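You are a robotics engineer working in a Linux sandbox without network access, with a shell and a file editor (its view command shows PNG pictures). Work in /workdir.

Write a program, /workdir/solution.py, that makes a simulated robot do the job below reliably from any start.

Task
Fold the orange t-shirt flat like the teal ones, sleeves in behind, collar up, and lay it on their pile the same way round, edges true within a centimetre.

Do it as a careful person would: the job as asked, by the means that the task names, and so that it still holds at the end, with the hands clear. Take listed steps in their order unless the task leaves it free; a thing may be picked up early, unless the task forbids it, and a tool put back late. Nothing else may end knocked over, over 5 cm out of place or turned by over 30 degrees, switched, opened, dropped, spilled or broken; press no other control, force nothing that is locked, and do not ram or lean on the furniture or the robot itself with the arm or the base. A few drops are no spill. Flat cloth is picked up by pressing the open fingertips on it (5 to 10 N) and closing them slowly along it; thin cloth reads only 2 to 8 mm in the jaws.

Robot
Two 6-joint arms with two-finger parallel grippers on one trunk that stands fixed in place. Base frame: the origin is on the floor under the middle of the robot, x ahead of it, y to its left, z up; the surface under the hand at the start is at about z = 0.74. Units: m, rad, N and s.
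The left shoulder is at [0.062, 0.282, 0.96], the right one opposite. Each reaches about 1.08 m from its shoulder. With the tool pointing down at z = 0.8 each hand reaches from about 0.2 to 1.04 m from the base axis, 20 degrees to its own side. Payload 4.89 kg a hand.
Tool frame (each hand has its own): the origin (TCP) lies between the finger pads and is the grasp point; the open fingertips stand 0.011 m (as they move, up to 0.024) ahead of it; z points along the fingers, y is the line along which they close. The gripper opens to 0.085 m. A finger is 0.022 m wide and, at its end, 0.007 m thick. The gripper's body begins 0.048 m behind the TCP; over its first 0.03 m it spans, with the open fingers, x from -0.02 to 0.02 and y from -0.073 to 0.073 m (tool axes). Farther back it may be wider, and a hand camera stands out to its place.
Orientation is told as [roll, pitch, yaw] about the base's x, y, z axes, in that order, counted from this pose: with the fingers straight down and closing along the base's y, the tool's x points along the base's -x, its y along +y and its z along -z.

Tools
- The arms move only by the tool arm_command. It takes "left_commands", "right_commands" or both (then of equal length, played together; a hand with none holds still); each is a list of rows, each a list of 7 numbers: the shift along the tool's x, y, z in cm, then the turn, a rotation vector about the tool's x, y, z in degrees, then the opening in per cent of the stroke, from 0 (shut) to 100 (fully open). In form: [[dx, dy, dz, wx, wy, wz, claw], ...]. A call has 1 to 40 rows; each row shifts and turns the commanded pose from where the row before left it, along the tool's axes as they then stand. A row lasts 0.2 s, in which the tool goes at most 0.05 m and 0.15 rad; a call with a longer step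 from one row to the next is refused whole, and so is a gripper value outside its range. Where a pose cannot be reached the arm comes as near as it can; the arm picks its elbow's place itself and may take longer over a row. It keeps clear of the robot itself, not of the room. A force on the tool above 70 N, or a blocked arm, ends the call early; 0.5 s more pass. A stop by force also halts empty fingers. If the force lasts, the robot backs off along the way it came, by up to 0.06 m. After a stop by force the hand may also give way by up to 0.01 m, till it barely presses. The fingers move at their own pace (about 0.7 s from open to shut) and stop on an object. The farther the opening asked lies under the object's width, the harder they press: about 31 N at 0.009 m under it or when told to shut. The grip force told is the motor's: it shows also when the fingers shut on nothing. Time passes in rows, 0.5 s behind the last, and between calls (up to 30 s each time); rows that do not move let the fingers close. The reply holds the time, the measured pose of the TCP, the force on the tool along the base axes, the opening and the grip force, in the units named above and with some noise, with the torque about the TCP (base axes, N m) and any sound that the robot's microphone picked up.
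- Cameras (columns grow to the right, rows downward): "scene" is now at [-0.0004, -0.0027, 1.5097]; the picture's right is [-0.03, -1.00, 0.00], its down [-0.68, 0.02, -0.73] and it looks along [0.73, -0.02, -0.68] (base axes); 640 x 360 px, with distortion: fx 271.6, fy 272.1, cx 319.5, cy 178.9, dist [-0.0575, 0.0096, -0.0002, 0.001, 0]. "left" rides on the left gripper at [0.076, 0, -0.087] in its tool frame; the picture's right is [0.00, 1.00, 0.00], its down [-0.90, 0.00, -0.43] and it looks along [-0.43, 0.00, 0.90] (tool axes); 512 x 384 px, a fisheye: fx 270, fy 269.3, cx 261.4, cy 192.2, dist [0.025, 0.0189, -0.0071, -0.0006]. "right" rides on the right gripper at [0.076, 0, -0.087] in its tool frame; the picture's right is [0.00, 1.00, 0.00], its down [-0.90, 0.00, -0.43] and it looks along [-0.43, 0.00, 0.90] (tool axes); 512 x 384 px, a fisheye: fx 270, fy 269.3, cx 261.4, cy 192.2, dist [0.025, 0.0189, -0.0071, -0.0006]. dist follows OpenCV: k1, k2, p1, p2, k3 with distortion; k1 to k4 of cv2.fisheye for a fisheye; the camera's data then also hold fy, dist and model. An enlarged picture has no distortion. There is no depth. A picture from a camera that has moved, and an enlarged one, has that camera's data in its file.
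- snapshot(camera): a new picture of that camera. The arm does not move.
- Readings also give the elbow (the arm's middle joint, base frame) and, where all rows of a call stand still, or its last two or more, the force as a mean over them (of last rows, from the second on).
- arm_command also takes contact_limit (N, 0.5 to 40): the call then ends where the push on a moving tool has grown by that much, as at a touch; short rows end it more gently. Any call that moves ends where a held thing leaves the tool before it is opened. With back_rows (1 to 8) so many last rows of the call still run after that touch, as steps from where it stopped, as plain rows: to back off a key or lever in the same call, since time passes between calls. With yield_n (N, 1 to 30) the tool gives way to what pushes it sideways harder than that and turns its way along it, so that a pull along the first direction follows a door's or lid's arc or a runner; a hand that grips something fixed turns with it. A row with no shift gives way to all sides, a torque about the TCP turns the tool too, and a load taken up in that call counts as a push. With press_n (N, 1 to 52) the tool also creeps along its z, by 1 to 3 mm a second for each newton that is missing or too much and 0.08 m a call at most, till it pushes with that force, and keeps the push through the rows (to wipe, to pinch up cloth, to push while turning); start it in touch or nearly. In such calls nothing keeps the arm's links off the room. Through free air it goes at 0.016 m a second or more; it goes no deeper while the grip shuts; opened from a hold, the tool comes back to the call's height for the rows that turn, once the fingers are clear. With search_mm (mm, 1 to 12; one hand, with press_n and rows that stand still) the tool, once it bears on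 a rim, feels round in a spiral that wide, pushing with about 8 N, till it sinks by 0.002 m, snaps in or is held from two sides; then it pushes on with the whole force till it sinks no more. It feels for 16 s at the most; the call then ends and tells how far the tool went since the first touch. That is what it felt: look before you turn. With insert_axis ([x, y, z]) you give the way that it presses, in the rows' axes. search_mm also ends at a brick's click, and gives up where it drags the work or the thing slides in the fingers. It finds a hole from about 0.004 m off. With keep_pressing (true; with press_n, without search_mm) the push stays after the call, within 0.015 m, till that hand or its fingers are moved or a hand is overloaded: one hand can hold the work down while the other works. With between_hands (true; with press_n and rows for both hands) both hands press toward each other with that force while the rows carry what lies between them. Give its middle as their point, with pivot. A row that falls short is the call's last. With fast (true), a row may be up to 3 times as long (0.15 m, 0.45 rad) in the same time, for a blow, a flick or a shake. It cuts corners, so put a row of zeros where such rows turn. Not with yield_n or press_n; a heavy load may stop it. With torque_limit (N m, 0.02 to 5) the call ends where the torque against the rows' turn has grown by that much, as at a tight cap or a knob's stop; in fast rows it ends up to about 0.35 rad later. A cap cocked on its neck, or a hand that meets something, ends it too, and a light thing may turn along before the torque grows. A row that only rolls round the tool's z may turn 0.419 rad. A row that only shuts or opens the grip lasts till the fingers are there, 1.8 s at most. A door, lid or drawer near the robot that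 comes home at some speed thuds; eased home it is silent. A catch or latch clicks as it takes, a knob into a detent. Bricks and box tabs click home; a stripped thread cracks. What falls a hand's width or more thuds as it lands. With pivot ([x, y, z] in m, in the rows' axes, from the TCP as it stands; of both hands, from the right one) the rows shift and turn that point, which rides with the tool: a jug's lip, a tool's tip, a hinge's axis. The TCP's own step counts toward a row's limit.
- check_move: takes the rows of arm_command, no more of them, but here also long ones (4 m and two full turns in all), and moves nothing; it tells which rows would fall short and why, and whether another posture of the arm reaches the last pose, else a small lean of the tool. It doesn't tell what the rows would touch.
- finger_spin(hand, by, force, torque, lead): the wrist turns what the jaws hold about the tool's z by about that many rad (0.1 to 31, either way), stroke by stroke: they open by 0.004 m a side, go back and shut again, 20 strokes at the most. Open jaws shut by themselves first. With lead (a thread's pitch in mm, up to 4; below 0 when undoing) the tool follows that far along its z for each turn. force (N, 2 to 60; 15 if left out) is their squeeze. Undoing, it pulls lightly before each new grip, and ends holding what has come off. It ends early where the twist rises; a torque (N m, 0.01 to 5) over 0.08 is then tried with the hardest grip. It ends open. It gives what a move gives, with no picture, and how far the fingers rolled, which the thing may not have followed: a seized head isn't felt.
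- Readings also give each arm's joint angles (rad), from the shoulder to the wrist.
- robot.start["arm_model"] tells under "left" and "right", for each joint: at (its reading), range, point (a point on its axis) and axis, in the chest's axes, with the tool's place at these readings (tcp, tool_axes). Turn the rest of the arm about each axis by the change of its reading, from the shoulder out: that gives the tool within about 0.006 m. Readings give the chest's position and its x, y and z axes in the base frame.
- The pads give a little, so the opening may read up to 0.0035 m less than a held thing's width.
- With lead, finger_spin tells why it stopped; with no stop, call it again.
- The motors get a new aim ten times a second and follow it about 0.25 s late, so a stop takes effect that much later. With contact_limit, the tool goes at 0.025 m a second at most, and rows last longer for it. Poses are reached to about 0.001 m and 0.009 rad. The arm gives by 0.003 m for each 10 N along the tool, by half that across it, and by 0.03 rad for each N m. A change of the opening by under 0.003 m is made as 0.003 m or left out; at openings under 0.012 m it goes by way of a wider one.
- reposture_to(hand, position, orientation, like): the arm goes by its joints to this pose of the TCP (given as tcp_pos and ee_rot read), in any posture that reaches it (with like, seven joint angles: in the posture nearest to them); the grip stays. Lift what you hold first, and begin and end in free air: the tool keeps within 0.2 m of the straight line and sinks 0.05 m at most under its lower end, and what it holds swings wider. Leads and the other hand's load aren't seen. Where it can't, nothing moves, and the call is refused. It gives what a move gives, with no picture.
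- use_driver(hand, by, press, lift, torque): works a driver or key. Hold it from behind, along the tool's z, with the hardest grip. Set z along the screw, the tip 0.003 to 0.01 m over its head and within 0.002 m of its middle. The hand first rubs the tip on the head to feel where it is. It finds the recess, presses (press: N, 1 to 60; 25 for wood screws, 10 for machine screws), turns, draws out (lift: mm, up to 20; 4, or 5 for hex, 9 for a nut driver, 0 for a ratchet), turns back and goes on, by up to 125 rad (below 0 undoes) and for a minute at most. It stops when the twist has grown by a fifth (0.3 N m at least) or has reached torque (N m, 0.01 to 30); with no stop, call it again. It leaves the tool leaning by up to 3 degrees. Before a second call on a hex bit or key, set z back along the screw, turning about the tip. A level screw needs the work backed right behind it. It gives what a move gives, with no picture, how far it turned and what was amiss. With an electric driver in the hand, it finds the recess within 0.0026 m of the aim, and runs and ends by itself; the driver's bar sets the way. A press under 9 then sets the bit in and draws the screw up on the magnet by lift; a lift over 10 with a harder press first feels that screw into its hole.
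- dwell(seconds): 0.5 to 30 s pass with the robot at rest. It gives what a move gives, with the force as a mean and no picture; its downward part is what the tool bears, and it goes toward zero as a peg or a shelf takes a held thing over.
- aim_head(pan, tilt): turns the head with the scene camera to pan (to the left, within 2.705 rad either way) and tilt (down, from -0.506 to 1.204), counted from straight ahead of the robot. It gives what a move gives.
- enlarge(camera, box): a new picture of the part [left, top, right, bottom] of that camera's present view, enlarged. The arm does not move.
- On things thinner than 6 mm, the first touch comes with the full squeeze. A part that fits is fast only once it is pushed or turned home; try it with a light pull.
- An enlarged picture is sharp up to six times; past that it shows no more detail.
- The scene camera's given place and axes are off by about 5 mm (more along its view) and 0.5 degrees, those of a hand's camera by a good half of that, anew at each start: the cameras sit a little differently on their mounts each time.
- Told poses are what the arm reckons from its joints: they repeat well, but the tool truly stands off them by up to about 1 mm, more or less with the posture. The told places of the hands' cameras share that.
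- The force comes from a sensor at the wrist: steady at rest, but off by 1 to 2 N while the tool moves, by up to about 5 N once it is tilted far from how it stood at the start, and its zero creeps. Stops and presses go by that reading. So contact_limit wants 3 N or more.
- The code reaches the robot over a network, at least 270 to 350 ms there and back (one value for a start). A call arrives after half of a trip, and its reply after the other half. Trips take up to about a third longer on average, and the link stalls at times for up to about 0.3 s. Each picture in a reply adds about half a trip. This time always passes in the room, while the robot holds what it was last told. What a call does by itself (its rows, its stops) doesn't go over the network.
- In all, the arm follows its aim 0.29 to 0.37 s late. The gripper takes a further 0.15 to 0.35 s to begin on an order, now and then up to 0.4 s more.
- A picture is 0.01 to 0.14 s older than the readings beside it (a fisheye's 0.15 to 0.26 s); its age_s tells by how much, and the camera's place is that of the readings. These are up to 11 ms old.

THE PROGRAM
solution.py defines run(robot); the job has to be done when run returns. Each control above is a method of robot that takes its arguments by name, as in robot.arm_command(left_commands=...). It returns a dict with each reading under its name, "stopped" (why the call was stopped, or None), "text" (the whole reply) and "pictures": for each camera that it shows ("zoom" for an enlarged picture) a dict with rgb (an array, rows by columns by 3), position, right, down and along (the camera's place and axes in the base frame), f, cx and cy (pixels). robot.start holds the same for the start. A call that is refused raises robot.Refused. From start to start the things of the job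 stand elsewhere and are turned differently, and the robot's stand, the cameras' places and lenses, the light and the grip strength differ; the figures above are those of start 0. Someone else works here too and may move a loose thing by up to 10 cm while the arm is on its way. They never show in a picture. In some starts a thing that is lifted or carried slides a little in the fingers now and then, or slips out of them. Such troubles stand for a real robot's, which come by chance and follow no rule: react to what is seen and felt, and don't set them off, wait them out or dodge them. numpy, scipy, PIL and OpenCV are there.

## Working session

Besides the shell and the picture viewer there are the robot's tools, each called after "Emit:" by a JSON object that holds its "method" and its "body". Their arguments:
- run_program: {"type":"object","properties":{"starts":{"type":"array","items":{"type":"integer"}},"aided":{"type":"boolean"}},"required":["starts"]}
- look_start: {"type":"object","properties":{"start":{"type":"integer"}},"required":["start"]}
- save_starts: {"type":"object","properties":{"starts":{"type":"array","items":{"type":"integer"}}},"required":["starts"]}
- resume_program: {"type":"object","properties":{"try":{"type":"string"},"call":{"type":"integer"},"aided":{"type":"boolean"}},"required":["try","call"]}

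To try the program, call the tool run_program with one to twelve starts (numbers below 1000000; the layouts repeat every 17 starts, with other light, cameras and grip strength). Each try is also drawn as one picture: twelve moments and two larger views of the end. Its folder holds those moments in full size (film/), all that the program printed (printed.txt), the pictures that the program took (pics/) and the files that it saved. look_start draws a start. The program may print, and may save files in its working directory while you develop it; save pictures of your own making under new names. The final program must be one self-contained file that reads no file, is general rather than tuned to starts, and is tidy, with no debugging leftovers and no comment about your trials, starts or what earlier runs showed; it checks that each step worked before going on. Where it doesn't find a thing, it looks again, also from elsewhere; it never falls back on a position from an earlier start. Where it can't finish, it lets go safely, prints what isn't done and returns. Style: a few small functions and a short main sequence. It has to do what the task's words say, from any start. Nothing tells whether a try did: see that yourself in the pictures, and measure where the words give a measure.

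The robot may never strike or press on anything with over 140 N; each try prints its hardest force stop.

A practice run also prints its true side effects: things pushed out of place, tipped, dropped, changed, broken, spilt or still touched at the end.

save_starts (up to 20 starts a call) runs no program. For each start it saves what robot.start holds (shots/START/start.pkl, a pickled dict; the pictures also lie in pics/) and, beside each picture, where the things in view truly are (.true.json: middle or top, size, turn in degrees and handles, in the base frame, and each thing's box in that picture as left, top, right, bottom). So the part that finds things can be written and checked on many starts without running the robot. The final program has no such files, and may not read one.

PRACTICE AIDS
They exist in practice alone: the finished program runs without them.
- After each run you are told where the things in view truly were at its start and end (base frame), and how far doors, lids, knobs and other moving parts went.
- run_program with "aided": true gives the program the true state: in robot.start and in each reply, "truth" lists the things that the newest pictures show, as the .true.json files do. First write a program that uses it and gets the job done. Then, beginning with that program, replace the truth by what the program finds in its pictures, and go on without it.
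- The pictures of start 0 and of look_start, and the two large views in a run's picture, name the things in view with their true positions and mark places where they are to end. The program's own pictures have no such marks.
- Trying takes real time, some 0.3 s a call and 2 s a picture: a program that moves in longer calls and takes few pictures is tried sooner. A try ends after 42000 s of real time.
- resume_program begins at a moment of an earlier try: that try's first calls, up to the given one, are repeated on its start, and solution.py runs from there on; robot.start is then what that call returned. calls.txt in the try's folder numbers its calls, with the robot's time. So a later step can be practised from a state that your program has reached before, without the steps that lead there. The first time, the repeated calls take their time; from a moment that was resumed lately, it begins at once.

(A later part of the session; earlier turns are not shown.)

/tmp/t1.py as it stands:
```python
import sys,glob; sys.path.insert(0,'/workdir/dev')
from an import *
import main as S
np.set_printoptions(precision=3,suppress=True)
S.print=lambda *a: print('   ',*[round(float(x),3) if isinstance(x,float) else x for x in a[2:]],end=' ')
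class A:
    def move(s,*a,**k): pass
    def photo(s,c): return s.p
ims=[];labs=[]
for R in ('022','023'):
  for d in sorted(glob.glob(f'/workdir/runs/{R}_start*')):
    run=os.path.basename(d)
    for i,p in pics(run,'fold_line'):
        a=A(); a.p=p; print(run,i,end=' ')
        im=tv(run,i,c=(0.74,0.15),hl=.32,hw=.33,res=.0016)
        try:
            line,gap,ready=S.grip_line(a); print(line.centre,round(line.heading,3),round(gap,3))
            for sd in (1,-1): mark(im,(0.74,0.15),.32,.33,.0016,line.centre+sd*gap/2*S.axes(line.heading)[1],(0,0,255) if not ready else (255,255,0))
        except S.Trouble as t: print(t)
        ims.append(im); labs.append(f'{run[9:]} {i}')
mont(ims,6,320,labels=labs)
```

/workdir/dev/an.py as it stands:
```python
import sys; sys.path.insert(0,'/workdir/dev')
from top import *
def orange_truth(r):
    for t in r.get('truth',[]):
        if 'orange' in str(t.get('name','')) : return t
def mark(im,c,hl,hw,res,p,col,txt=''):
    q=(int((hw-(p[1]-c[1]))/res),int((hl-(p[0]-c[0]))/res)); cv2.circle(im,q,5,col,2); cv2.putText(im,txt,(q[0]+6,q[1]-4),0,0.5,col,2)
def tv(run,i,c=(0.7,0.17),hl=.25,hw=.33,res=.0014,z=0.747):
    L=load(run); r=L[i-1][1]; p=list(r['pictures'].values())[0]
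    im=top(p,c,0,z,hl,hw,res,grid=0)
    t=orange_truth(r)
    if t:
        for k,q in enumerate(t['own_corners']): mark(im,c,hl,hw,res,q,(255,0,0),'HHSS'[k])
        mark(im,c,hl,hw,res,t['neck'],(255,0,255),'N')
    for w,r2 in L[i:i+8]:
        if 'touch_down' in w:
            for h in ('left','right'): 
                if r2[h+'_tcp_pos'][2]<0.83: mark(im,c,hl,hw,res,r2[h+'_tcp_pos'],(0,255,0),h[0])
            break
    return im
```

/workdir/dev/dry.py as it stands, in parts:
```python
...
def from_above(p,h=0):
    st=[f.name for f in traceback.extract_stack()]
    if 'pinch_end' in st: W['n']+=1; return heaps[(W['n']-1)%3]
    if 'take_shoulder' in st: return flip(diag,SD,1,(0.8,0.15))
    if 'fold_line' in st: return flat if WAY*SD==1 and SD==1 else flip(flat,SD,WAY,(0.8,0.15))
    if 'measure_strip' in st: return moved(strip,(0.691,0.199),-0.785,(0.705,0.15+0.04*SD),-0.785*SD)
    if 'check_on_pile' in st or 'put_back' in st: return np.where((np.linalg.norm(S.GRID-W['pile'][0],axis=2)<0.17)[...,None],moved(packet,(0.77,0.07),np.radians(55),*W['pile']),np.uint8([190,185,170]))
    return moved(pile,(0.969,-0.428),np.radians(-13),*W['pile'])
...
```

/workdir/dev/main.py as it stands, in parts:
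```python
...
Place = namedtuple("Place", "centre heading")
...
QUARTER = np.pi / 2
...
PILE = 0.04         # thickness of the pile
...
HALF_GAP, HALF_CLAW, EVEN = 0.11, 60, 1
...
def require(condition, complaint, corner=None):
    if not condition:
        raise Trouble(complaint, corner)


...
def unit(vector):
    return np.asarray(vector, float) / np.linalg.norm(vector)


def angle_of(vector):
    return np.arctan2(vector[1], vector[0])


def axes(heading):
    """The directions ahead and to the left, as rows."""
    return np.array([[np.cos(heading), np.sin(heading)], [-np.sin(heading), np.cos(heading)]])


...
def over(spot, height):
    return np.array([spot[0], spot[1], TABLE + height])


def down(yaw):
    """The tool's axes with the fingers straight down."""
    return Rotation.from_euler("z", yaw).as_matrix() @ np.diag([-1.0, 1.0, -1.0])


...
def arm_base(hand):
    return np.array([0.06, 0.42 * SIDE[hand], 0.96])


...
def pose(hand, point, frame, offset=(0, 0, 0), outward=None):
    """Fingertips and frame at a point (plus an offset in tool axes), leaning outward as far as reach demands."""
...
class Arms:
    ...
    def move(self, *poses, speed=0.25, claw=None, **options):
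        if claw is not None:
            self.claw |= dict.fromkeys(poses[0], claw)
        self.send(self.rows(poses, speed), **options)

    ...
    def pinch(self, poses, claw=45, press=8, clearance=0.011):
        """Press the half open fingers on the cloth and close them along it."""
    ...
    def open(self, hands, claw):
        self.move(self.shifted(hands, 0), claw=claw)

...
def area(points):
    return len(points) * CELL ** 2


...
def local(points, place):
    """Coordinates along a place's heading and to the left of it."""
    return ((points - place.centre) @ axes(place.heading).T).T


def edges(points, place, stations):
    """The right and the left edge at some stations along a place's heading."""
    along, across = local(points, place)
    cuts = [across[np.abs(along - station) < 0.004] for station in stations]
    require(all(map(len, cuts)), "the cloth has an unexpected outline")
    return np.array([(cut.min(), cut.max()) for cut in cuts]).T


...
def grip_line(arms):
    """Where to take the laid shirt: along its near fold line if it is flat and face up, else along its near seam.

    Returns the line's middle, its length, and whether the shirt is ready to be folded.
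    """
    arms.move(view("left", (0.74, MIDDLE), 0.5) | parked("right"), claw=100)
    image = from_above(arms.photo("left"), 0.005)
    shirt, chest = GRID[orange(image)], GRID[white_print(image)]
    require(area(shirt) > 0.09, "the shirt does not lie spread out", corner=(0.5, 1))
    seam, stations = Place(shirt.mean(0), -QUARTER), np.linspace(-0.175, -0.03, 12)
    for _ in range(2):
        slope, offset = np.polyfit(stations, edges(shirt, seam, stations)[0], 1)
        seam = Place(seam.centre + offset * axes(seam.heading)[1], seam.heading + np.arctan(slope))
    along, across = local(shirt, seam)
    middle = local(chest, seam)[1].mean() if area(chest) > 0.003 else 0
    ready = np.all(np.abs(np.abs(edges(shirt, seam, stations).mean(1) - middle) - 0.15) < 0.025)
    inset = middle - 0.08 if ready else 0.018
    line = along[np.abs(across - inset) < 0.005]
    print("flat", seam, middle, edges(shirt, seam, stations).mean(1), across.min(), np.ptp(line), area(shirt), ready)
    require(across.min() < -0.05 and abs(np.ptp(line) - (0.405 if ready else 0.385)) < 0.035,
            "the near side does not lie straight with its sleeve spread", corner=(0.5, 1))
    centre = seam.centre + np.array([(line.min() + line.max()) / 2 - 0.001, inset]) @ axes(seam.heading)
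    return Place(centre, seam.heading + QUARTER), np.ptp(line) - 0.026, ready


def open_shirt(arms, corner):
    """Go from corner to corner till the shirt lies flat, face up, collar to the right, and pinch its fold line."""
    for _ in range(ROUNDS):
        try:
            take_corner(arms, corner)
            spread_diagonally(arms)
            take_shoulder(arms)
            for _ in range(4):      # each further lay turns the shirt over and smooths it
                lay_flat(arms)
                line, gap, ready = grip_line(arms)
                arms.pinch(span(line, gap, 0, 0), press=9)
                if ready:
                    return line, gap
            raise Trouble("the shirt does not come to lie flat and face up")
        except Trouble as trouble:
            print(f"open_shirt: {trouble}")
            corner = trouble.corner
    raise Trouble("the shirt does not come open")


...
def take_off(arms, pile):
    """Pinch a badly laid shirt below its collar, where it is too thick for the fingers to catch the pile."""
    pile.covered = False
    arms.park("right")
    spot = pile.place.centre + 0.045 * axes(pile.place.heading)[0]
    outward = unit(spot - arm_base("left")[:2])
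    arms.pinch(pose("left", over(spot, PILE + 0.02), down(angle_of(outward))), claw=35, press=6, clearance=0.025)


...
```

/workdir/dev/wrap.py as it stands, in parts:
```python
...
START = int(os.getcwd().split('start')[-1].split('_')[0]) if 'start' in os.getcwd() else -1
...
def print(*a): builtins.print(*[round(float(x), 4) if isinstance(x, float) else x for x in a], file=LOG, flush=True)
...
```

View /workdir/dev/m.png

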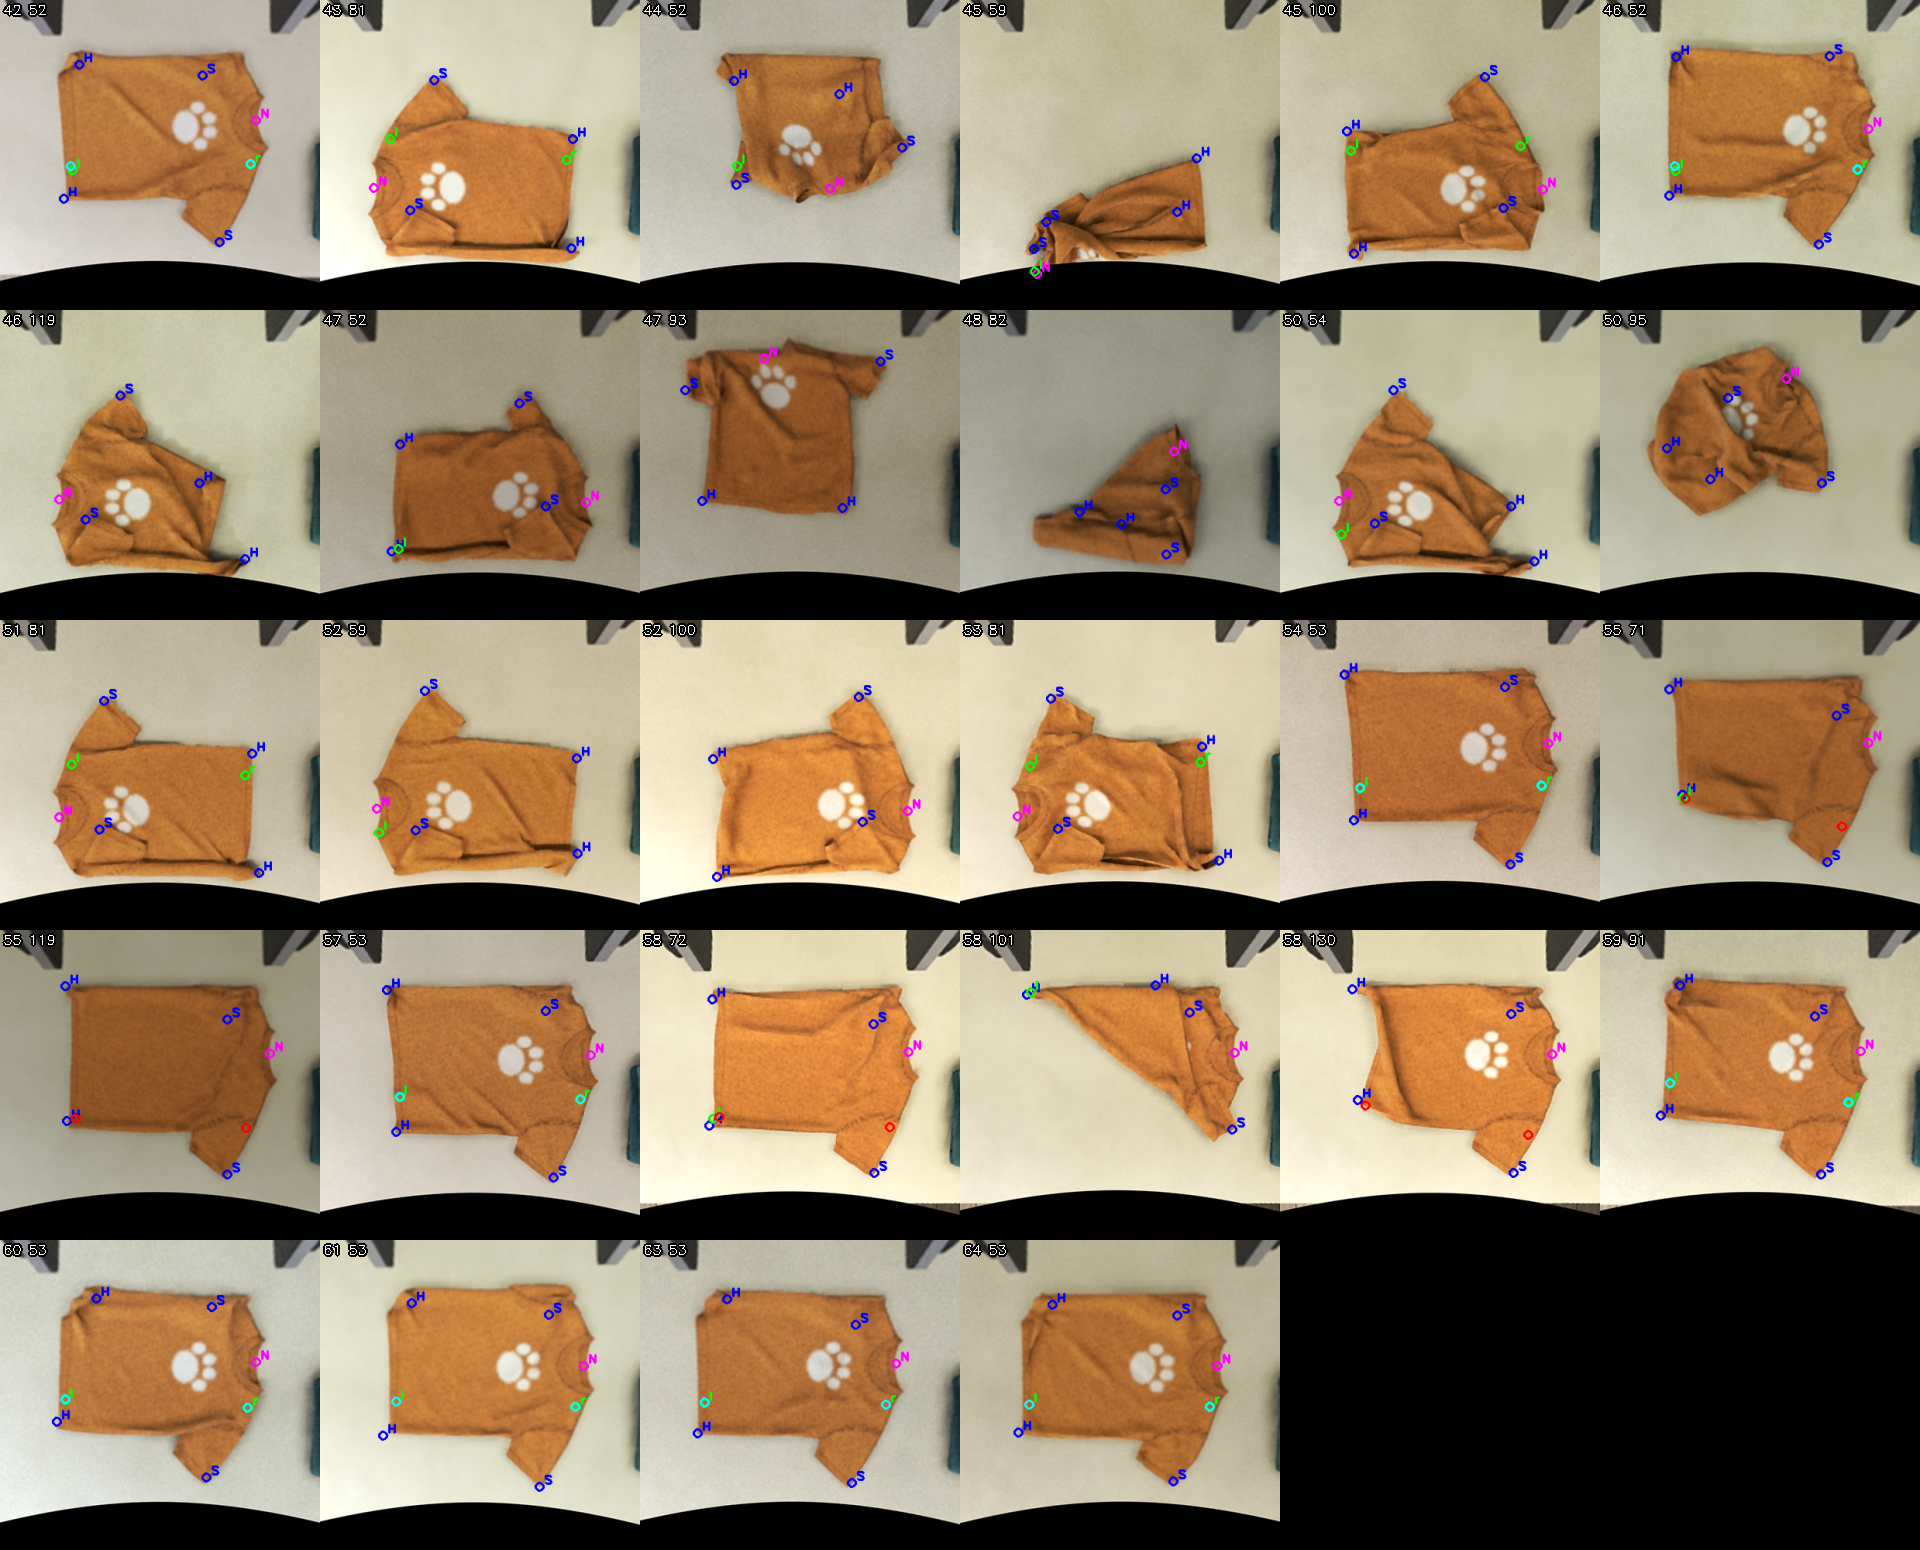

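```bash
cd /workdir; python3 - <<'E'
p='dev/main.py'; s=open(p).read()
def cut(a,b,new):
    global s
    i=s.index(a); j=s.index(b,i); s=s[:i]+new+s[j:]
cut('    middle = local(chest, seam)[1].mean()','def open_shirt(','''    middle = local(chest, seam)[1].mean() if area(chest) > 0.003 else 0
    fold, side = (along[np.abs(across - inset) < 0.005] for inset in (middle - 0.08, 0.02))
    print("flat", seam, middle, edges(shirt, seam, stations).mean(1), across.min(), len(fold) and np.ptp(fold), np.ptp(side), area(shirt))
    require(across.min() < -0.05 and np.ptp(side) > 0.33, "the near side does not lie spread out", corner=(0.5, 1))
    ready = (abs(middle - 0.15) < 0.02 and edges(shirt, seam, stations)[1].mean() > middle + 0.105
             and abs(np.ptp(fold) - 0.4) < 0.02 and abs(seam.heading + QUARTER) < 0.14)
    line, inset = (fold, middle - 0.08) if ready else (side, 0.02)
    centre = seam.centre + np.array([(line.min() + line.max()) / 2 - 0.001, inset]) @ axes(seam.heading)
    return Place(centre, seam.heading + QUARTER), np.ptp(line) - 0.026, ready


''')
open(p,'w').write(s)
p='dev/dry.py'; s=open(p).read()
s=s.replace("'pinch_end' in st","'far_end' in st").replace("if 'fold_line' in st: return flat if","if 'grip_line' in st: return flat if")
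open(p,'w').write(s)
E
cat > dev/var.py <<'E'
def variant():
    global ATTEMPTS, ROUNDS, white_print, check_on_pile, fold_onto_pile
    ATTEMPTS, ROUNDS = 2, 3
    plain_print, plain_check, plain_fold = white_print, check_on_pile, fold_onto_pile
    count = [0]
    if START % 3 == 0 or START < 0:
        print("variant forced flips")
        def white_print(image):
            global white_print
            white_print = plain_print
            return plain_print(image) & False
    def fold_onto_pile(*a):
        global HALF_GAP, HALF_CLAW, EVEN
        HALF_GAP = (0.1, 0.125)[(START + count[0]) % 2]
        EVEN = (START // 2) % 2
        print("variant packet", HALF_GAP, EVEN)
        count[0] += 1
        plain_fold(*a)
    def check_on_pile(arms, pile):
        plain_check(arms, pile)
        require(count[0] > 1 or arms.state["t"] > 350, "forced redo")
E
cat dev/main.py dev/wrap.py dev/var.py > solution.py; python3 /tmp/t1.py | grep ^023 | cut -c1-150;  SD=1 WAY=1 python3 dev/dry.py | tail -8; grep -v '^\[' /tmp/log.txt | cut -c1-120; grep -E "take_off|fold_onto_pile" /tmp/log.txt | cut -c1-220
```

```text
023_start54 53     0.149 [0.    0.305] -0.097 0.4 0.382 0.131 [0.716 0.127] 0.011 0.374
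023_start55 71     0 [-0.     0.282] -0.065 0 0.353 0.118 [0.664 0.141] -0.18 0.327
023_start55 119     0 [-0.     0.295] -0.084 0.02 0.381 0.127 [0.663 0.147] -0.055 0.355
023_start57 53     0.154 [0.  0.3] -0.094 0.398 0.376 0.129 [0.714 0.128] -0.013 0.372
023_start58 72     0 [0.    0.282] -0.081 0.02 0.378 0.121 [0.665 0.14 ] -0.062 0.352
023_start58 101 the shirt does not lie spread out
023_start58 130     0.166 [-0.     0.291] -0.067 0.375 0.368 0.115 [0.669 0.134] -0.179 0.342
023_start59 91     0.149 [0.    0.291] -0.091 0.396 0.38 0.123 [0.724 0.15 ] -0.105 0.37
023_start60 53     0.144 [-0.     0.293] -0.092 0.402 0.384 0.123 [0.722 0.156] -0.044 0.376
023_start61 53     0.144 [0.    0.298] -0.098 0.396 0.378 0.128 [0.721 0.137] -0.031 0.37
023_start63 53     0.145 [-0.     0.293] -0.101 0.4 0.382 0.124 [0.723 0.159] -0.014 0.374
023_start64 53     0.145 [-0.     0.291] -0.092 0.398 0.384 0.125 [0.718 0.15 ] -0.015 0.372
/tmp
variant forced flips
pile Outline(centre=array([ 0.962, -0.423]), heading=np.float64(-0.20988178934111137), length=np.float64(0.2165563603165
pile Outline(centre=array([ 0.671, -0.247]), heading=np.float64(0.014750236811295043), length=np.float64(0.2158325962884
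flat Place(centre=array([0.644, 0.149]), heading=np.float64(-1.639450787156217)) 0 [-0.     0.304] -0.0806 0.0201 0.379 
flat Place(centre=array([0.644, 0.149]), heading=np.float64(-1.639450787156217)) 0.1582 [-0.     0.304] -0.0806 0.405 0.
strip [0.071 0.008] 0.005 Outline(centre=array([0.705, 0.19 ]), heading=np.float64(-0.7941075215077325), length=np.float
pile Outline(centre=array([ 0.671, -0.247]), heading=np.float64(0.014714885827647099), length=np.float64(0.2158336213108
variant packet 0.125 1
packet [-0.012 -0.002  0.01   0.004] [-0.086 -0.086 -0.091 -0.093 -0.095 -0.097 -0.099 -0.104 -0.106 -0.106 -0.11  -0.11
fold_and_stack: the shirt's edges are not true to the pile's
pile Outline(centre=array([ 0.671, -0.247]), heading=np.float64(0.014714885827903661), length=np.float64(0.2158336213125
flat Place(centre=array([0.644, 0.149]), heading=np.float64(-1.639450787156217)) 0.1582 [-0.     0.304] -0.0806 0.405 0.
strip [0.071 0.008] 0.005 Outline(centre=array([0.705, 0.19 ]), heading=np.float64(-0.7941075215077325), length=np.float
pile Outline(centre=array([ 0.671, -0.247]), heading=np.float64(0.014714885827903656), length=np.float64(0.2158336213125
variant packet 0.1 1
packet [-0.012 -0.002  0.01   0.004] [-0.086 -0.086 -0.091 -0.093 -0.095 -0.097 -0.099 -0.104 -0.106 -0.106 -0.11  -0.11
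fold_and_stack: the shirt's edges are not true to the pile's
Not done: the orange shirt does not lie neatly folded on the pile.
pile Outline(centre=array([ 0.675, -0.25 ]), heading=np.float64(-0.03808638892848949), length=np.float64(0.2088616473309
pile Outline(centre=array([ 0.958, -0.422]), heading=np.float64(-0.2438417687887908), length=np.float64(0.20918864593165
[78] arm_ fold_onto_pile/fold_onto_pile w1 t=172.1 l:[0.7861, 0.2875, 0.9241][0.0, -0.28, -2.365] F[0.4, 0.0, 0.0] 51.0 r:[0.6059, 0.1104, 0.9241][0.0, -0.28, 0.777] F[0.3, 1.2, -0.4] 51.0 
[79] arm_ fold_onto_pile/pinch w1 t=173.8 l:[0.7451, 0.2472, 0.7751][0.0, -0.28, -2.365] F[0.4, 0.0, 0.0] 51.0 r:[0.6469, 0.1507, 0.7751][0.0, -0.28, 0.777] F[0.3, 1.2, -0.4] 51.0 
[81] arm_ fold_onto_pile/pinch w1 t=177.7 l:[0.7451, 0.2472, 0.766][0.0, -0.28, -2.365] F[0.4, 0.0, 0.0] 3.6 r:[0.6469, 0.1507, 0.766][0.0, -0.28, 0.777] F[0.3, 1.2, -0.4] 3.6 
[82] arm_ fold_onto_pile/fold_onto_pile w1 t=180.7 l:[0.8557, 0.1375, 1.0538][0.2, -0.249, -2.419] F[0.4, 0.0, 0.0] 3.6 r:[0.7551, 0.037, 1.0539][-0.146, -0.277, 0.817] F[0.3, 1.2, -0.4] 3.6 
[83] arm_ fold_onto_pile/fold_onto_pile w1 t=184.1 l:[0.7848, -0.1748, 1.052][0.456, -0.253, -1.663] F[0.4, 0.0, 0.0] 3.6 r:[0.7891, -0.3175, 1.052][-0.456, -0.253, 1.722] F[0.3, 1.2, -0.4] 3.6 
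[84] arm_ fold_onto_pile/fold_onto_pile w1 t=187.3 l:[0.561, -0.1815, 0.8176][0.669, -0.222, -1.713] F[0.4, 0.0, 0.0] 3.6 r:[0.5652, -0.3241, 0.8176][-0.669, -0.222, 1.773] F[0.3, 1.2, -0.4] 3.6 
[85] arm_ fold_onto_pile/open w1 t=188.3 l:[0.561, -0.1815, 0.8176][0.669, -0.222, -1.713] F[0.4, 0.0, 0.0] 18.7 r:[0.5652, -0.3241, 0.8176][-0.669, -0.222, 1.773] F[0.3, 1.2, -0.4] 18.7 
[86] arm_ fold_onto_pile/fold_onto_pile w1 t=190.2 l:[0.4949, -0.1484, 0.9196][0.669, -0.222, -1.713] F[0.4, 0.0, 0.0] 18.7 r:[0.5013, -0.3611, 0.9196][-0.669, -0.222, 1.773] F[0.3, 1.2, -0.4] 18.7 
[92] arm_ take_off/park w2 t=201.1 r:[0.38, -0.4, 1.005][-0.0, 0.0, -0.0] F[0.3, 1.2, -0.4] 51.0 
[93] arm_ take_off/pinch w2 t=205.3 l:[0.7141, -0.2436, 0.8498][0.0, -0.14, -0.793] F[0.4, 0.0, 0.0] 29.8 
[95] arm_ take_off/pinch w2 t=209.7 l:[0.7141, -0.2436, 0.766][0.0, -0.14, -0.793] F[0.4, 0.0, 0.0] 3.6 
[145] arm_ fold_onto_pile/fold_onto_pile w3 t=325.1 l:[0.7861, 0.2875, 0.9241][0.0, -0.28, -2.365] F[0.4, 0.0, 0.0] 51.0 r:[0.6059, 0.1104, 0.9241][0.0, -0.28, 0.777] F[0.3, 1.2, -0.4] 51.0 
[146] arm_ fold_onto_pile/pinch w3 t=326.8 l:[0.7362, 0.2384, 0.7751][0.0, -0.28, -2.365] F[0.4, 0.0, 0.0] 51.0 r:[0.6558, 0.1594, 0.7751][0.0, -0.28, 0.777] F[0.3, 1.2, -0.4] 51.0 
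[148] arm_ fold_onto_pile/pinch w3 t=330.8 l:[0.7362, 0.2384, 0.766][0.0, -0.28, -2.365] F[0.4, 0.0, 0.0] 3.6 r:[0.6558, 0.1594, 0.766][0.0, -0.28, 0.777] F[0.3, 1.2, -0.4] 3.6 
[149] arm_ fold_onto_pile/fold_onto_pile w3 t=333.9 l:[0.8472, 0.1286, 1.0539][0.182, -0.259, -2.415] F[0.4, 0.0, 0.0] 3.6 r:[0.764, 0.0458, 1.0539][-0.146, -0.277, 0.817] F[0.3, 1.2, -0.4] 3.6 
[150] arm_ fold_onto_pile/fold_onto_pile w3 t=337.1 l:[0.7852, -0.1873, 1.052][0.456, -0.253, -1.663] F[0.4, 0.0, 0.0] 3.6 r:[0.7887, -0.305, 1.052][-0.456, -0.253, 1.722] F[0.3, 1.2, -0.4] 3.6 
[151] arm_ fold_onto_pile/fold_onto_pile w3 t=340.4 l:[0.5613, -0.194, 0.8176][0.669, -0.222, -1.713] F[0.4, 0.0, 0.0] 3.6 r:[0.5648, -0.3116, 0.8176][-0.669, -0.222, 1.773] F[0.3, 1.2, -0.4] 3.6 
[152] arm_ fold_onto_pile/open w3 t=341.4 l:[0.5613, -0.194, 0.8176][0.669, -0.222, -1.713] F[0.4, 0.0, 0.0] 18.7 r:[0.5648, -0.3116, 0.8176][-0.669, -0.222, 1.773] F[0.3, 1.2, -0.4] 18.7 
[153] arm_ fold_onto_pile/fold_onto_pile w3 t=343.2 l:[0.4949, -0.1484, 0.9196][0.669, -0.222, -1.713] F[0.4, 0.0, 0.0] 18.7 r:[0.5013, -0.3611, 0.9196][-0.669, -0.222, 1.773] F[0.3, 1.2, -0.4] 18.7 
```

```bash
cd /workdir; python3 - <<'E'
p='dev/main.py'; s=open(p).read()
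old='''    outward = unit(spot - arm_base("left")[:2])
    arms.pinch(pose("left", over(spot, PILE + 0.02), down(angle_of(outward))), claw=35, press=6, clearance=0.025)
'''
new='''    frame = down(angle_of(spot - arm_base("left")[:2]))
    arms.pinch(pose("left", over(spot, PILE + 0.02), frame), claw=35, press=6, clearance=0.025)
    arms.move(pose("left", over(spot, 0.25), frame), speed=0.15)
'''
assert old in s
open(p,'w').write(s.replace(old,new))
E
cat dev/main.py dev/wrap.py dev/var.py > solution.py; SD=1 WAY=1 python3 dev/dry.py | tail -3; grep -A4 "take_off/pinch" /tmp/log.txt | cut -c1-150 | tail -5; grep -c Traceback /tmp/log.txt
```

```text
/tmp
[95] arm_ take_off/pinch w2 t=209.7 l:[0.7141, -0.2436, 0.766][0.0, -0.14, -0.793] F[0.4, 0.0, 0.0] 3.6 
[96] arm_ fold_and_stack/take_off w2 t=212.3 l:[0.7116, -0.2411, 1.014][0.0, -0.3, -0.793] F[0.4, 0.0, 0.0] 3.6 
[97] arm_ lay_down/trail w2 t=217.8 l:[0.62, 0.45, 0.82][0.0, 0.0, -1.2] F[0.4, 0.0, 0.0] 3.6 
[98] arm_ let_go/open w2 t=218.8 l:[0.62, 0.45, 0.82][0.0, 0.0, -1.2] F[0.4, 0.0, 0.0] 51.0 
[99] arm_ park/let_go w2 t=220.1 l:[0.62, 0.45, 0.9][0.0, 0.0, -1.2] F[0.4, 0.0, 0.0] 51.0 
0
```

Emit:
{"method": "run_program", "body": {"starts": [66,67,68,69,70,71,72,73,74,75,76,77], "aided": true}}

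```text
start 66: the program ran to its end; ended at 479 s after 166 calls; force stops 0; side effects: none; picture: runs/024_start66/film.png
truly, at the start (base frame, m): orange t-shirt middle [0.82, 0.064, 0.766], its own corners (two of the hem, then the upper outer ends) [[0.835, 0.052, 0.741], [0.822, 0.118, 0.741], [0.814, 0.159, 0.745], [0.858, -0.027, 0.741]], the middle of its top edge [0.859, 0.173, 0.741], 24% lying open; folded teal t-shirt middle [0.831, -0.273, 0.771], turned -82.0 degrees; folded teal t-shirt middle [0.831, -0.265, 0.75], turned -85.0 degrees
truly, at the end (base frame, m): orange t-shirt middle [0.626, 0.178, 0.753], its own corners (two of the hem, then the upper outer ends) [[0.649, 0.458, 0.748], [0.595, 0.274, 0.742], [0.661, 0.042, 0.741], [0.686, 0.177, 0.741]], the middle of its top edge [0.623, 0.008, 0.75], 34% lying open
/workdir/runs/024_start66

start 67: the program ran to its end; ended at 672 s after 231 calls; force stops 0; side effects: none; picture: runs/024_start67/film.png
truly, at the start (base frame, m): orange t-shirt middle [0.77, -0.011, 0.766], its own corners (two of the hem, then the upper outer ends) [[0.788, -0.012, 0.741], [0.739, 0.033, 0.741], [0.708, 0.062, 0.745], [0.854, -0.062, 0.741]], the middle of its top edge [0.736, 0.1, 0.741], 24% lying open; folded teal t-shirt middle [0.802, -0.43, 0.771], turned -119.0 degrees; folded teal t-shirt middle [0.801, -0.421, 0.75], turned -122.0 degrees
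truly, at the end (base frame, m): orange t-shirt middle [0.797, -0.41, 0.794], its own corners (two of the hem, then the upper outer ends) [[0.912, -0.381, 0.786], [0.865, -0.485, 0.788], [0.873, -0.416, 0.793], [0.818, -0.435, 0.788]], the middle of its top edge [0.896, -0.443, 0.785], 29% lying open
/workdir/runs/024_start67

start 68: the program ran to its end; ended at 467 s after 164 calls; force stops 0; side effects: none; picture: runs/024_start68/film.png
truly, at the start (base frame, m): orange t-shirt middle [0.793, -0.017, 0.766], its own corners (two of the hem, then the upper outer ends) [[0.812, -0.019, 0.741], [0.767, 0.03, 0.741], [0.738, 0.061, 0.745], [0.873, -0.075, 0.741]], the middle of its top edge [0.769, 0.096, 0.741], 24% lying open
truly, at the end (base frame, m): orange t-shirt middle [0.598, 0.247, 0.752], its own corners (two of the hem, then the upper outer ends) [[0.633, 0.474, 0.748], [0.652, 0.335, 0.741], [0.637, 0.039, 0.746], [0.679, 0.231, 0.741]], the middle of its top edge [0.555, 0.081, 0.756], 39% lying open
/workdir/runs/024_start68

start 69: the program ran to its end; ended at 484 s after 168 calls; force stops 0; side effects: none; picture: runs/024_start69/film.png
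truly, at the start (base frame, m): orange t-shirt middle [0.775, 0.002, 0.766], its own corners (two of the hem, then the upper outer ends) [[0.789, -0.011, 0.741], [0.778, 0.055, 0.741], [0.771, 0.097, 0.745], [0.809, -0.091, 0.741]], the middle of its top edge [0.817, 0.109, 0.741], 24% lying open
truly, at the end (base frame, m): orange t-shirt middle [0.596, 0.093, 0.753], its own corners (two of the hem, then the upper outer ends) [[0.586, -0.015, 0.742], [0.549, -0.043, 0.746], [0.507, 0.299, 0.742], [0.729, 0.138, 0.756]], the middle of its top edge [0.691, 0.181, 0.742], 43% lying open
/workdir/runs/024_start69

start 70: the program ran to its end; ended at 491 s after 173 calls; force stops 0; side effects: none; picture: runs/024_start70/film.png
truly, at the start (base frame, m): orange t-shirt middle [0.781, -0.048, 0.766], its own corners (two of the hem, then the upper outer ends) [[0.795, -0.061, 0.741], [0.786, 0.005, 0.741], [0.781, 0.047, 0.745], [0.813, -0.142, 0.741]], the middle of its top edge [0.826, 0.058, 0.741], 24% lying open; folded teal t-shirt middle [0.794, -0.349, 0.771], turned -116.0 degrees; folded teal t-shirt middle [0.793, -0.34, 0.75], turned -119.0 degrees
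truly, at the end (base frame, m): orange t-shirt middle [0.774, -0.327, 0.796], its own corners (two of the hem, then the upper outer ends) [[0.856, -0.329, 0.79], [0.84, -0.367, 0.785], [0.83, -0.369, 0.801], [0.834, -0.353, 0.794]], the middle of its top edge [0.885, -0.379, 0.783], 29% lying open
/workdir/runs/024_start70

start 71: the program ran to its end; ended at 505 s after 171 calls; force stops 0; side effects: none; picture: runs/024_start71/film.png
truly, at the start (base frame, m): orange t-shirt middle [0.77, 0.046, 0.766], its own corners (two of the hem, then the upper outer ends) [[0.788, 0.04, 0.741], [0.751, 0.096, 0.741], [0.728, 0.131, 0.745], [0.839, -0.025, 0.741]], the middle of its top edge [0.765, 0.161, 0.741], 24% lying open; folded teal t-shirt middle [0.778, -0.332, 0.771], turned -91.0 degrees; folded teal t-shirt middle [0.776, -0.33, 0.75], turned -93.0 degrees
truly, at the end (base frame, m): orange t-shirt middle [0.608, 0.287, 0.75], its own corners (two of the hem, then the upper outer ends) [[0.649, 0.45, 0.761], [0.696, 0.262, 0.742], [0.534, 0.052, 0.748], [0.624, 0.286, 0.745]], the middle of its top edge [0.638, 0.172, 0.751], 42% lying open
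/workdir/runs/024_start71

start 72: the program ran to its end; ended at 469 s after 167 calls; force stops 0; side effects: none; picture: runs/024_start72/film.png
truly, at the start (base frame, m): orange t-shirt middle [0.802, -0.035, 0.766], its own corners (two of the hem, then the upper outer ends) [[0.819, -0.044, 0.741], [0.793, 0.017, 0.741], [0.776, 0.056, 0.745], [0.857, -0.117, 0.741]], the middle of its top edge [0.818, 0.079, 0.741], 24% lying open; folded teal t-shirt middle [0.733, -0.247, 0.771], turned -94.0 degrees; folded teal t-shirt middle [0.731, -0.248, 0.75], turned -96.0 degrees
truly, at the end (base frame, m): orange t-shirt middle [0.615, 0.208, 0.755], its own corners (two of the hem, then the upper outer ends) [[0.591, 0.137, 0.742], [0.56, 0.141, 0.741], [0.625, 0.472, 0.741], [0.586, -0.012, 0.747]], the middle of its top edge [0.682, 0.22, 0.755], 32% lying open; folded teal t-shirt middle [0.732, -0.248, 0.771], turned -94.0 degrees
/workdir/runs/024_start72

start 73: the program ran to its end; ended at 533 s after 181 calls; force stops 0; side effects: none; picture: runs/024_start73/film.png
truly, at the start (base frame, m): orange t-shirt middle [0.839, -0.106, 0.766], its own corners (two of the hem, then the upper outer ends) [[0.856, -0.113, 0.741], [0.826, -0.054, 0.741], [0.807, -0.016, 0.745], [0.9, -0.183, 0.741]], the middle of its top edge [0.846, 0.009, 0.741], 24% lying open
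truly, at the end (base frame, m): orange t-shirt middle [0.92, -0.403, 0.794], its own corners (two of the hem, then the upper outer ends) [[1.0, -0.39, 0.786], [0.96, -0.479, 0.797], [0.998, -0.424, 0.785], [0.936, -0.419, 0.791]], the middle of its top edge [1.037, -0.433, 0.783], 31% lying open
/workdir/runs/024_start73

start 74: the program ran to its end; ended at 496 s after 173 calls; force stops 0; side effects: none; picture: runs/024_start74/film.png
truly, at the start (base frame, m): orange t-shirt middle [0.774, -0.025, 0.766], its own corners (two of the hem, then the upper outer ends) [[0.792, -0.031, 0.741], [0.755, 0.025, 0.741], [0.731, 0.06, 0.745], [0.844, -0.095, 0.741]], the middle of its top edge [0.768, 0.09, 0.741], 24% lying open; folded teal t-shirt middle [0.958, -0.382, 0.771], turned -99.0 degrees
truly, at the end (base frame, m): orange t-shirt middle [0.935, -0.375, 0.795], its own corners (two of the hem, then the upper outer ends) [[1.005, -0.353, 0.784], [1.006, -0.443, 0.785], [1.01, -0.35, 0.799], [1.009, -0.382, 0.783]], the middle of its top edge [1.051, -0.406, 0.782], 29% lying open
/workdir/runs/024_start74

start 75: the program ran to its end; ended at 496 s after 164 calls; force stops 0; side effects: none; picture: runs/024_start75/film.png
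truly, at the start (base frame, m): orange t-shirt middle [0.835, -0.104, 0.766], its own corners (two of the hem, then the upper outer ends) [[0.852, -0.113, 0.741], [0.825, -0.052, 0.741], [0.807, -0.013, 0.745], [0.893, -0.185, 0.741]], the middle of its top edge [0.848, 0.01, 0.741], 24% lying open
truly, at the end (base frame, m): orange t-shirt middle [0.807, -0.559, 0.796], its own corners (two of the hem, then the upper outer ends) [[0.866, -0.516, 0.787], [0.86, -0.628, 0.797], [0.863, -0.522, 0.808], [0.865, -0.558, 0.787]], the middle of its top edge [0.92, -0.54, 0.784], 28% lying open
/workdir/runs/024_start75

start 76: the program ran to its end; ended at 503 s after 176 calls; force stops 0; side effects: none; picture: runs/024_start76/film.png
truly, at the start (base frame, m): orange t-shirt middle [0.823, -0.104, 0.766], its own corners (two of the hem, then the upper outer ends) [[0.838, -0.115, 0.741], [0.822, -0.05, 0.741], [0.812, -0.009, 0.745], [0.865, -0.194, 0.741]], the middle of its top edge [0.857, 0.006, 0.741], 24% lying open; folded teal t-shirt middle [0.809, -0.388, 0.771], turned -100.0 degrees; folded teal t-shirt middle [0.807, -0.39, 0.75], turned -102.0 degrees
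truly, at the end (base frame, m): orange t-shirt middle [0.793, -0.378, 0.793], its own corners (two of the hem, then the upper outer ends) [[0.87, -0.351, 0.786], [0.85, -0.48, 0.774], [0.848, -0.36, 0.802], [0.85, -0.422, 0.786]], the middle of its top edge [0.91, -0.383, 0.783], 31% lying open
/workdir/runs/024_start76

start 77: the program ran to its end; ended at 499 s after 173 calls; force stops 0; side effects: none; picture: runs/024_start77/film.png
truly, at the start (base frame, m): orange t-shirt middle [0.771, 0.213, 0.766], its own corners (two of the hem, then the upper outer ends) [[0.79, 0.212, 0.741], [0.742, 0.258, 0.741], [0.711, 0.287, 0.745], [0.855, 0.16, 0.741]], the middle of its top edge [0.74, 0.324, 0.741], 24% lying open; folded teal t-shirt middle [0.791, -0.217, 0.771], turned -122.0 degrees; folded teal t-shirt middle [0.789, -0.208, 0.75], turned -125.0 degrees
truly, at the end (base frame, m): orange t-shirt middle [0.771, -0.212, 0.796], its own corners (two of the hem, then the upper outer ends) [[0.838, -0.213, 0.793], [0.794, -0.291, 0.799], [0.844, -0.201, 0.813], [0.801, -0.247, 0.795]], the middle of its top edge [0.873, -0.269, 0.783], 28% lying open
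/workdir/runs/024_start77
```

```bash
cd /workdir; for s in $(seq 66 77); do echo "== $s"; grep -v '^\[' runs/024_start$s/log.txt | grep -v '^pile' | sed -E 's/Place\(centre=array//; s/np.float64//g; s/Outline\(centre.*length=/L=/; s/width=array\(\[([0-9. ]+),.*, ([0-9. ]+), [0-9. ]+\]\)\)/w \1..\2/; s/^(packet \[[^]]*\]).*(\[[^]]*\] [0-9.]+)$/\1 \2/; s/([0-9]\.[0-9]{3})[0-9]+/\1/g' | cut -c1-150; done
```

```text
== 66
variant forced flips
open_shirt: the hands did not hold opposite corners
open_shirt: the hem corner was in the right hand
open_shirt: the hands did not hold a hem corner and the opposite sleeve
fold_and_stack: the shirt does not come open
open_shirt: the hands did not hold a hem corner and the opposite sleeve
open_shirt: the hands did not hold a hem corner and the opposite sleeve
open_shirt: the hands did not hold a hem corner and the opposite sleeve
fold_and_stack: the shirt does not come open
Not done: the orange shirt does not lie neatly folded on the pile.
== 67
flat ([0.656, 0.137]), heading=(-1.570)) 0.146 [0.    0.295] -0.099 0.404 0.382 0.128
strip [ 0.065 -0.002] 0.005 L=(0.414), w 0.163..0.16 
variant packet 0.125 1
packet [-0.002  0.004  0.004  0.001] [-0.032 -0.002] 0.004
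fold_and_stack: forced redo
open_shirt: the hands did not hold a hem corner and the opposite sleeve
open_shirt: the hands did not hold a hem corner and the opposite sleeve
flat ([0.698, 0.133]), heading=(-1.350)) 0 [-0.     0.268] -0.117 0.087 0.389 0.114
flat ([0.706, 0.124]), heading=(-1.449)) 0 [0.    0.245] -0.101 0.062 0.393 0.105
flat ([0.666, 0.125]), heading=(-1.537)) 0 [-0.     0.264] -0.084 0.024 0.392 0.117
flat ([0.644, 0.137]), heading=(-1.649)) 0.160 [-0.     0.291] -0.081 0.419 0.399 0.131
strip [ 0.063 -0.001] 0.005 L=(0.425), w 0.16 ..0.161
variant packet 0.1 1
packet [-0.006 -0.002  0.007 -0.002] [-0.042 -0.006] 0.005
== 68
flat ([0.651, 0.145]), heading=(-1.610)) 0.146 [0.    0.296] -0.093 0.396 0.376 0.125
strip [ 0.067 -0.002] 0.005 L=(0.430), w 0.17 ..0.171
variant packet 0.1 0
packet [0.006 0.    0.002 0.002] [-0.04  -0.005] 0.005
fold_and_stack: forced redo
open_shirt: the hands did not hold opposite corners
open_shirt: the hem corner was in the right hand
open_shirt: the hands did not hold opposite corners
fold_and_stack: the shirt does not come open
Not done: the orange shirt does not lie neatly folded on the pile.
== 69
variant forced flips
flat ([0.661, 0.154]), heading=(-1.594)) 0 [0.    0.299] -0.098 0.046 0.380 0.125
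flat ([0.671, 0.141]), heading=(-1.545)) 0 [0.    0.278] -0.085 0.032 0.390 0.121
flat ([0.678, 0.129]), heading=(-1.570)) 0.135 [0.   0.27] -0.082 0.404 0.386 0.118
strip [0.064 0.004] 0.005 L=(0.431), w 0.173..0.171
variant packet 0.125 0
packet [-0.001 -0.004  0.006  0.003] [-0.046  0.002] 0.004
fold_and_stack: forced redo
open_shirt: the hands did not hold opposite corners
open_shirt: the hands did not hold opposite corners
open_shirt: the left hand holds no cloth
fold_and_stack: the shirt does not come open
Not done: the orange shirt does not lie neatly folded on the pile.
== 70
flat ([0.655, 0.152]), heading=(-1.611)) 0.144 [0.    0.289] -0.098 0.392 0.374 0.121
strip [0.065 0.003] 0.005 L=(0.422), w 0.154..0.159
variant packet 0.1 1
packet [0.004 0.004 0.006 0.002] [-0.036  0.002] 0.005
fold_and_stack: forced redo
flat ([0.638, 0.129]), heading=(-1.569)) 0 [-0.     0.308] -0.078 0.012 0.37 0.128
flat ([0.66 , 0.137]), heading=(-1.554)) 0.132 [-0.     0.291] -0.083 0.404 0.388 0.124
strip [0.061 0.005] 0.005 L=(0.434), w 0.157..0.173
variant packet 0.125 1
packet [0.002 0.004 0.01  0.006] [-0.053 -0.003] 0.004
== 71
flat ([0.654, 0.149]), heading=(-1.607)) 0.147 [0.    0.287] -0.100 0.394 0.374 0.121
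strip [0.068 0.006] 0.005 L=(0.418), w 0.161..0.165
variant packet 0.125 1
packet [-0.     0.004  0.003 -0.   ] [-0.031  0.011] 0.005
fold_and_stack: forced redo
open_shirt: the hands did not hold opposite corners
open_shirt: the hem corner was in the right hand
open_shirt: stopped in row 15 (right hand): the held thing left the tool; the commanded pose is now the measured one
fold_and_stack: the shirt does not come open
Not done: the orange shirt does not lie neatly folded on the pile.
== 72
variant forced flips
open_shirt: the left hand holds no cloth
open_shirt: the hands did not hold opposite corners
open_shirt: the hands did not hold opposite corners
fold_and_stack: the shirt does not come open
open_shirt: the hem corner was in the right hand
open_shirt: the hands did not hold a hem corner and the opposite sleeve
open_shirt: the hands did not hold opposite corners
fold_and_stack: the shirt does not come open
Not done: the orange shirt does not lie neatly folded on the pile.
== 73
flat ([0.664, 0.144]), heading=(-1.596)) 0.141 [0.    0.288] -0.101 0.384 0.370 0.119
strip [ 0.067 -0.001] 0.005 L=(0.427), w 0.156..0.16 
variant packet 0.125 0
packet [-0.001 -0.002  0.     0.003] [-0.034  0.   ] 0.005
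fold_and_stack: forced redo
open_shirt: the hands did not hold opposite corners
flat ([0.658, 0.119]), heading=(-1.621)) 0.147 [-0.     0.289] -0.088 0.392 0.380 0.123
strip [0.065 0.002] 0.005 L=(0.425), w 0.165..0.173
variant packet 0.1 0
packet [ 0.006  0.002  0.013 -0.002] [-0.038 -0.   ] 0.005
fold_and_stack: the shirt's edges are not true to the pile's
Not done: the orange shirt does not lie neatly folded on the pile.
== 74
flat ([0.661, 0.139]), heading=(-1.595)) 0.146 [0.    0.291] -0.093 0.394 0.374 0.122
strip [ 0.068 -0.003] 0.005 L=(0.417), w 0.16 ..0.164
variant packet 0.1 1
packet [ 0.006  0.004  0.005 -0.002] [-0.035 -0.004] 0.005
fold_and_stack: forced redo
flat ([0.668, 0.142]), heading=(-1.620)) 0 [-0.     0.298] -0.091 0.036 0.376 0.122
flat ([0.674, 0.135]), heading=(-1.576)) 0.146 [-0.     0.276] -0.089 0.414 0.396 0.121
strip [ 0.065 -0.001] 0.005 L=(0.432), w 0.154..0.157
variant packet 0.125 1
packet [ 0.002  0.006  0.003 -0.005] [-0.038 -0.007] 0.005
== 75
variant forced flips
flat ([0.66 , 0.145]), heading=(-1.650)) 0 [0.    0.293] -0.093 0.038 0.377 0.122
flat ([0.662, 0.133]), heading=(-1.576)) 0 [-0.    0.28] -0.073 0 0.382 0.122
flat ([0.67 , 0.132]), heading=(-1.541)) 0.129 [-0.     0.278] -0.089 0.406 0.390 0.120
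flat ([0.667, 0.144]), heading=(-1.539)) 0 [0.    0.283] -0.046 0 0.382 0.116
open_shirt: the near side does not lie spread out
flat ([0.652, 0.129]), heading=(-1.627)) 0 [0.  0.3] -0.088 0.030 0.388 0.128
flat ([0.663, 0.135]), heading=(-1.525)) 0.135 [-0.     0.289] -0.090 0.404 0.394 0.124
strip [0.061 0.002] 0.005 L=(0.424), w 0.164..0.157
variant packet 0.125 1
packet [0.008 0.    0.002 0.003] [-0.038 -0.001] 0.005
== 76
flat ([0.643, 0.143]), heading=(-1.604)) 0.157 [0.    0.301] -0.089 0.396 0.376 0.127
strip [0.066 0.005] 0.005 L=(0.422), w 0.156..0.166
variant packet 0.1 0
packet [ 0.002  0.005  0.004 -0.002] [-0.036  0.003] 0.005
fold_and_stack: forced redo
flat ([0.676, 0.147]), heading=(-1.612)) 0 [0.    0.279] -0.107 0.072 0.374 0.119
flat ([0.689, 0.139]), heading=(-1.527)) 0.133 [0.   0.26] -0.093 0.408 0.394 0.112
strip [0.072 0.013] 0.005 L=(0.425), w 0.168..0.16 
variant packet 0.125 0
packet [-0.002  0.003  0.013 -0.004] [-0.029  0.01 ] 0.005
fold_and_stack: the shirt's edges are not true to the pile's
Not done: the orange shirt does not lie neatly folded on the pile.
== 77
flat ([0.659, 0.15 ]), heading=(-1.590)) 0.144 [0.    0.298] -0.090 0.396 0.376 0.123
strip [ 0.073 -0.   ] 0.005 L=(0.427), w 0.161..0.167
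variant packet 0.125 0
packet [ 0.002 -0.007  0.01  -0.005] [-0.036 -0.007] 0.005
fold_and_stack: forced redo
flat ([0.647, 0.128]), heading=(-1.597)) 0 [0.    0.303] -0.083 0.02 0.382 0.130
flat ([0.665, 0.139]), heading=(-1.617)) 0.145 [-0.     0.276] -0.084 0.402 0.388 0.121
strip [ 0.063 -0.004] 0.005 L=(0.425), w 0.166..0.173
variant packet 0.1 0
packet [ 0.008 -0.003  0.002 -0.004] [-0.04  -0.007] 0.005
```

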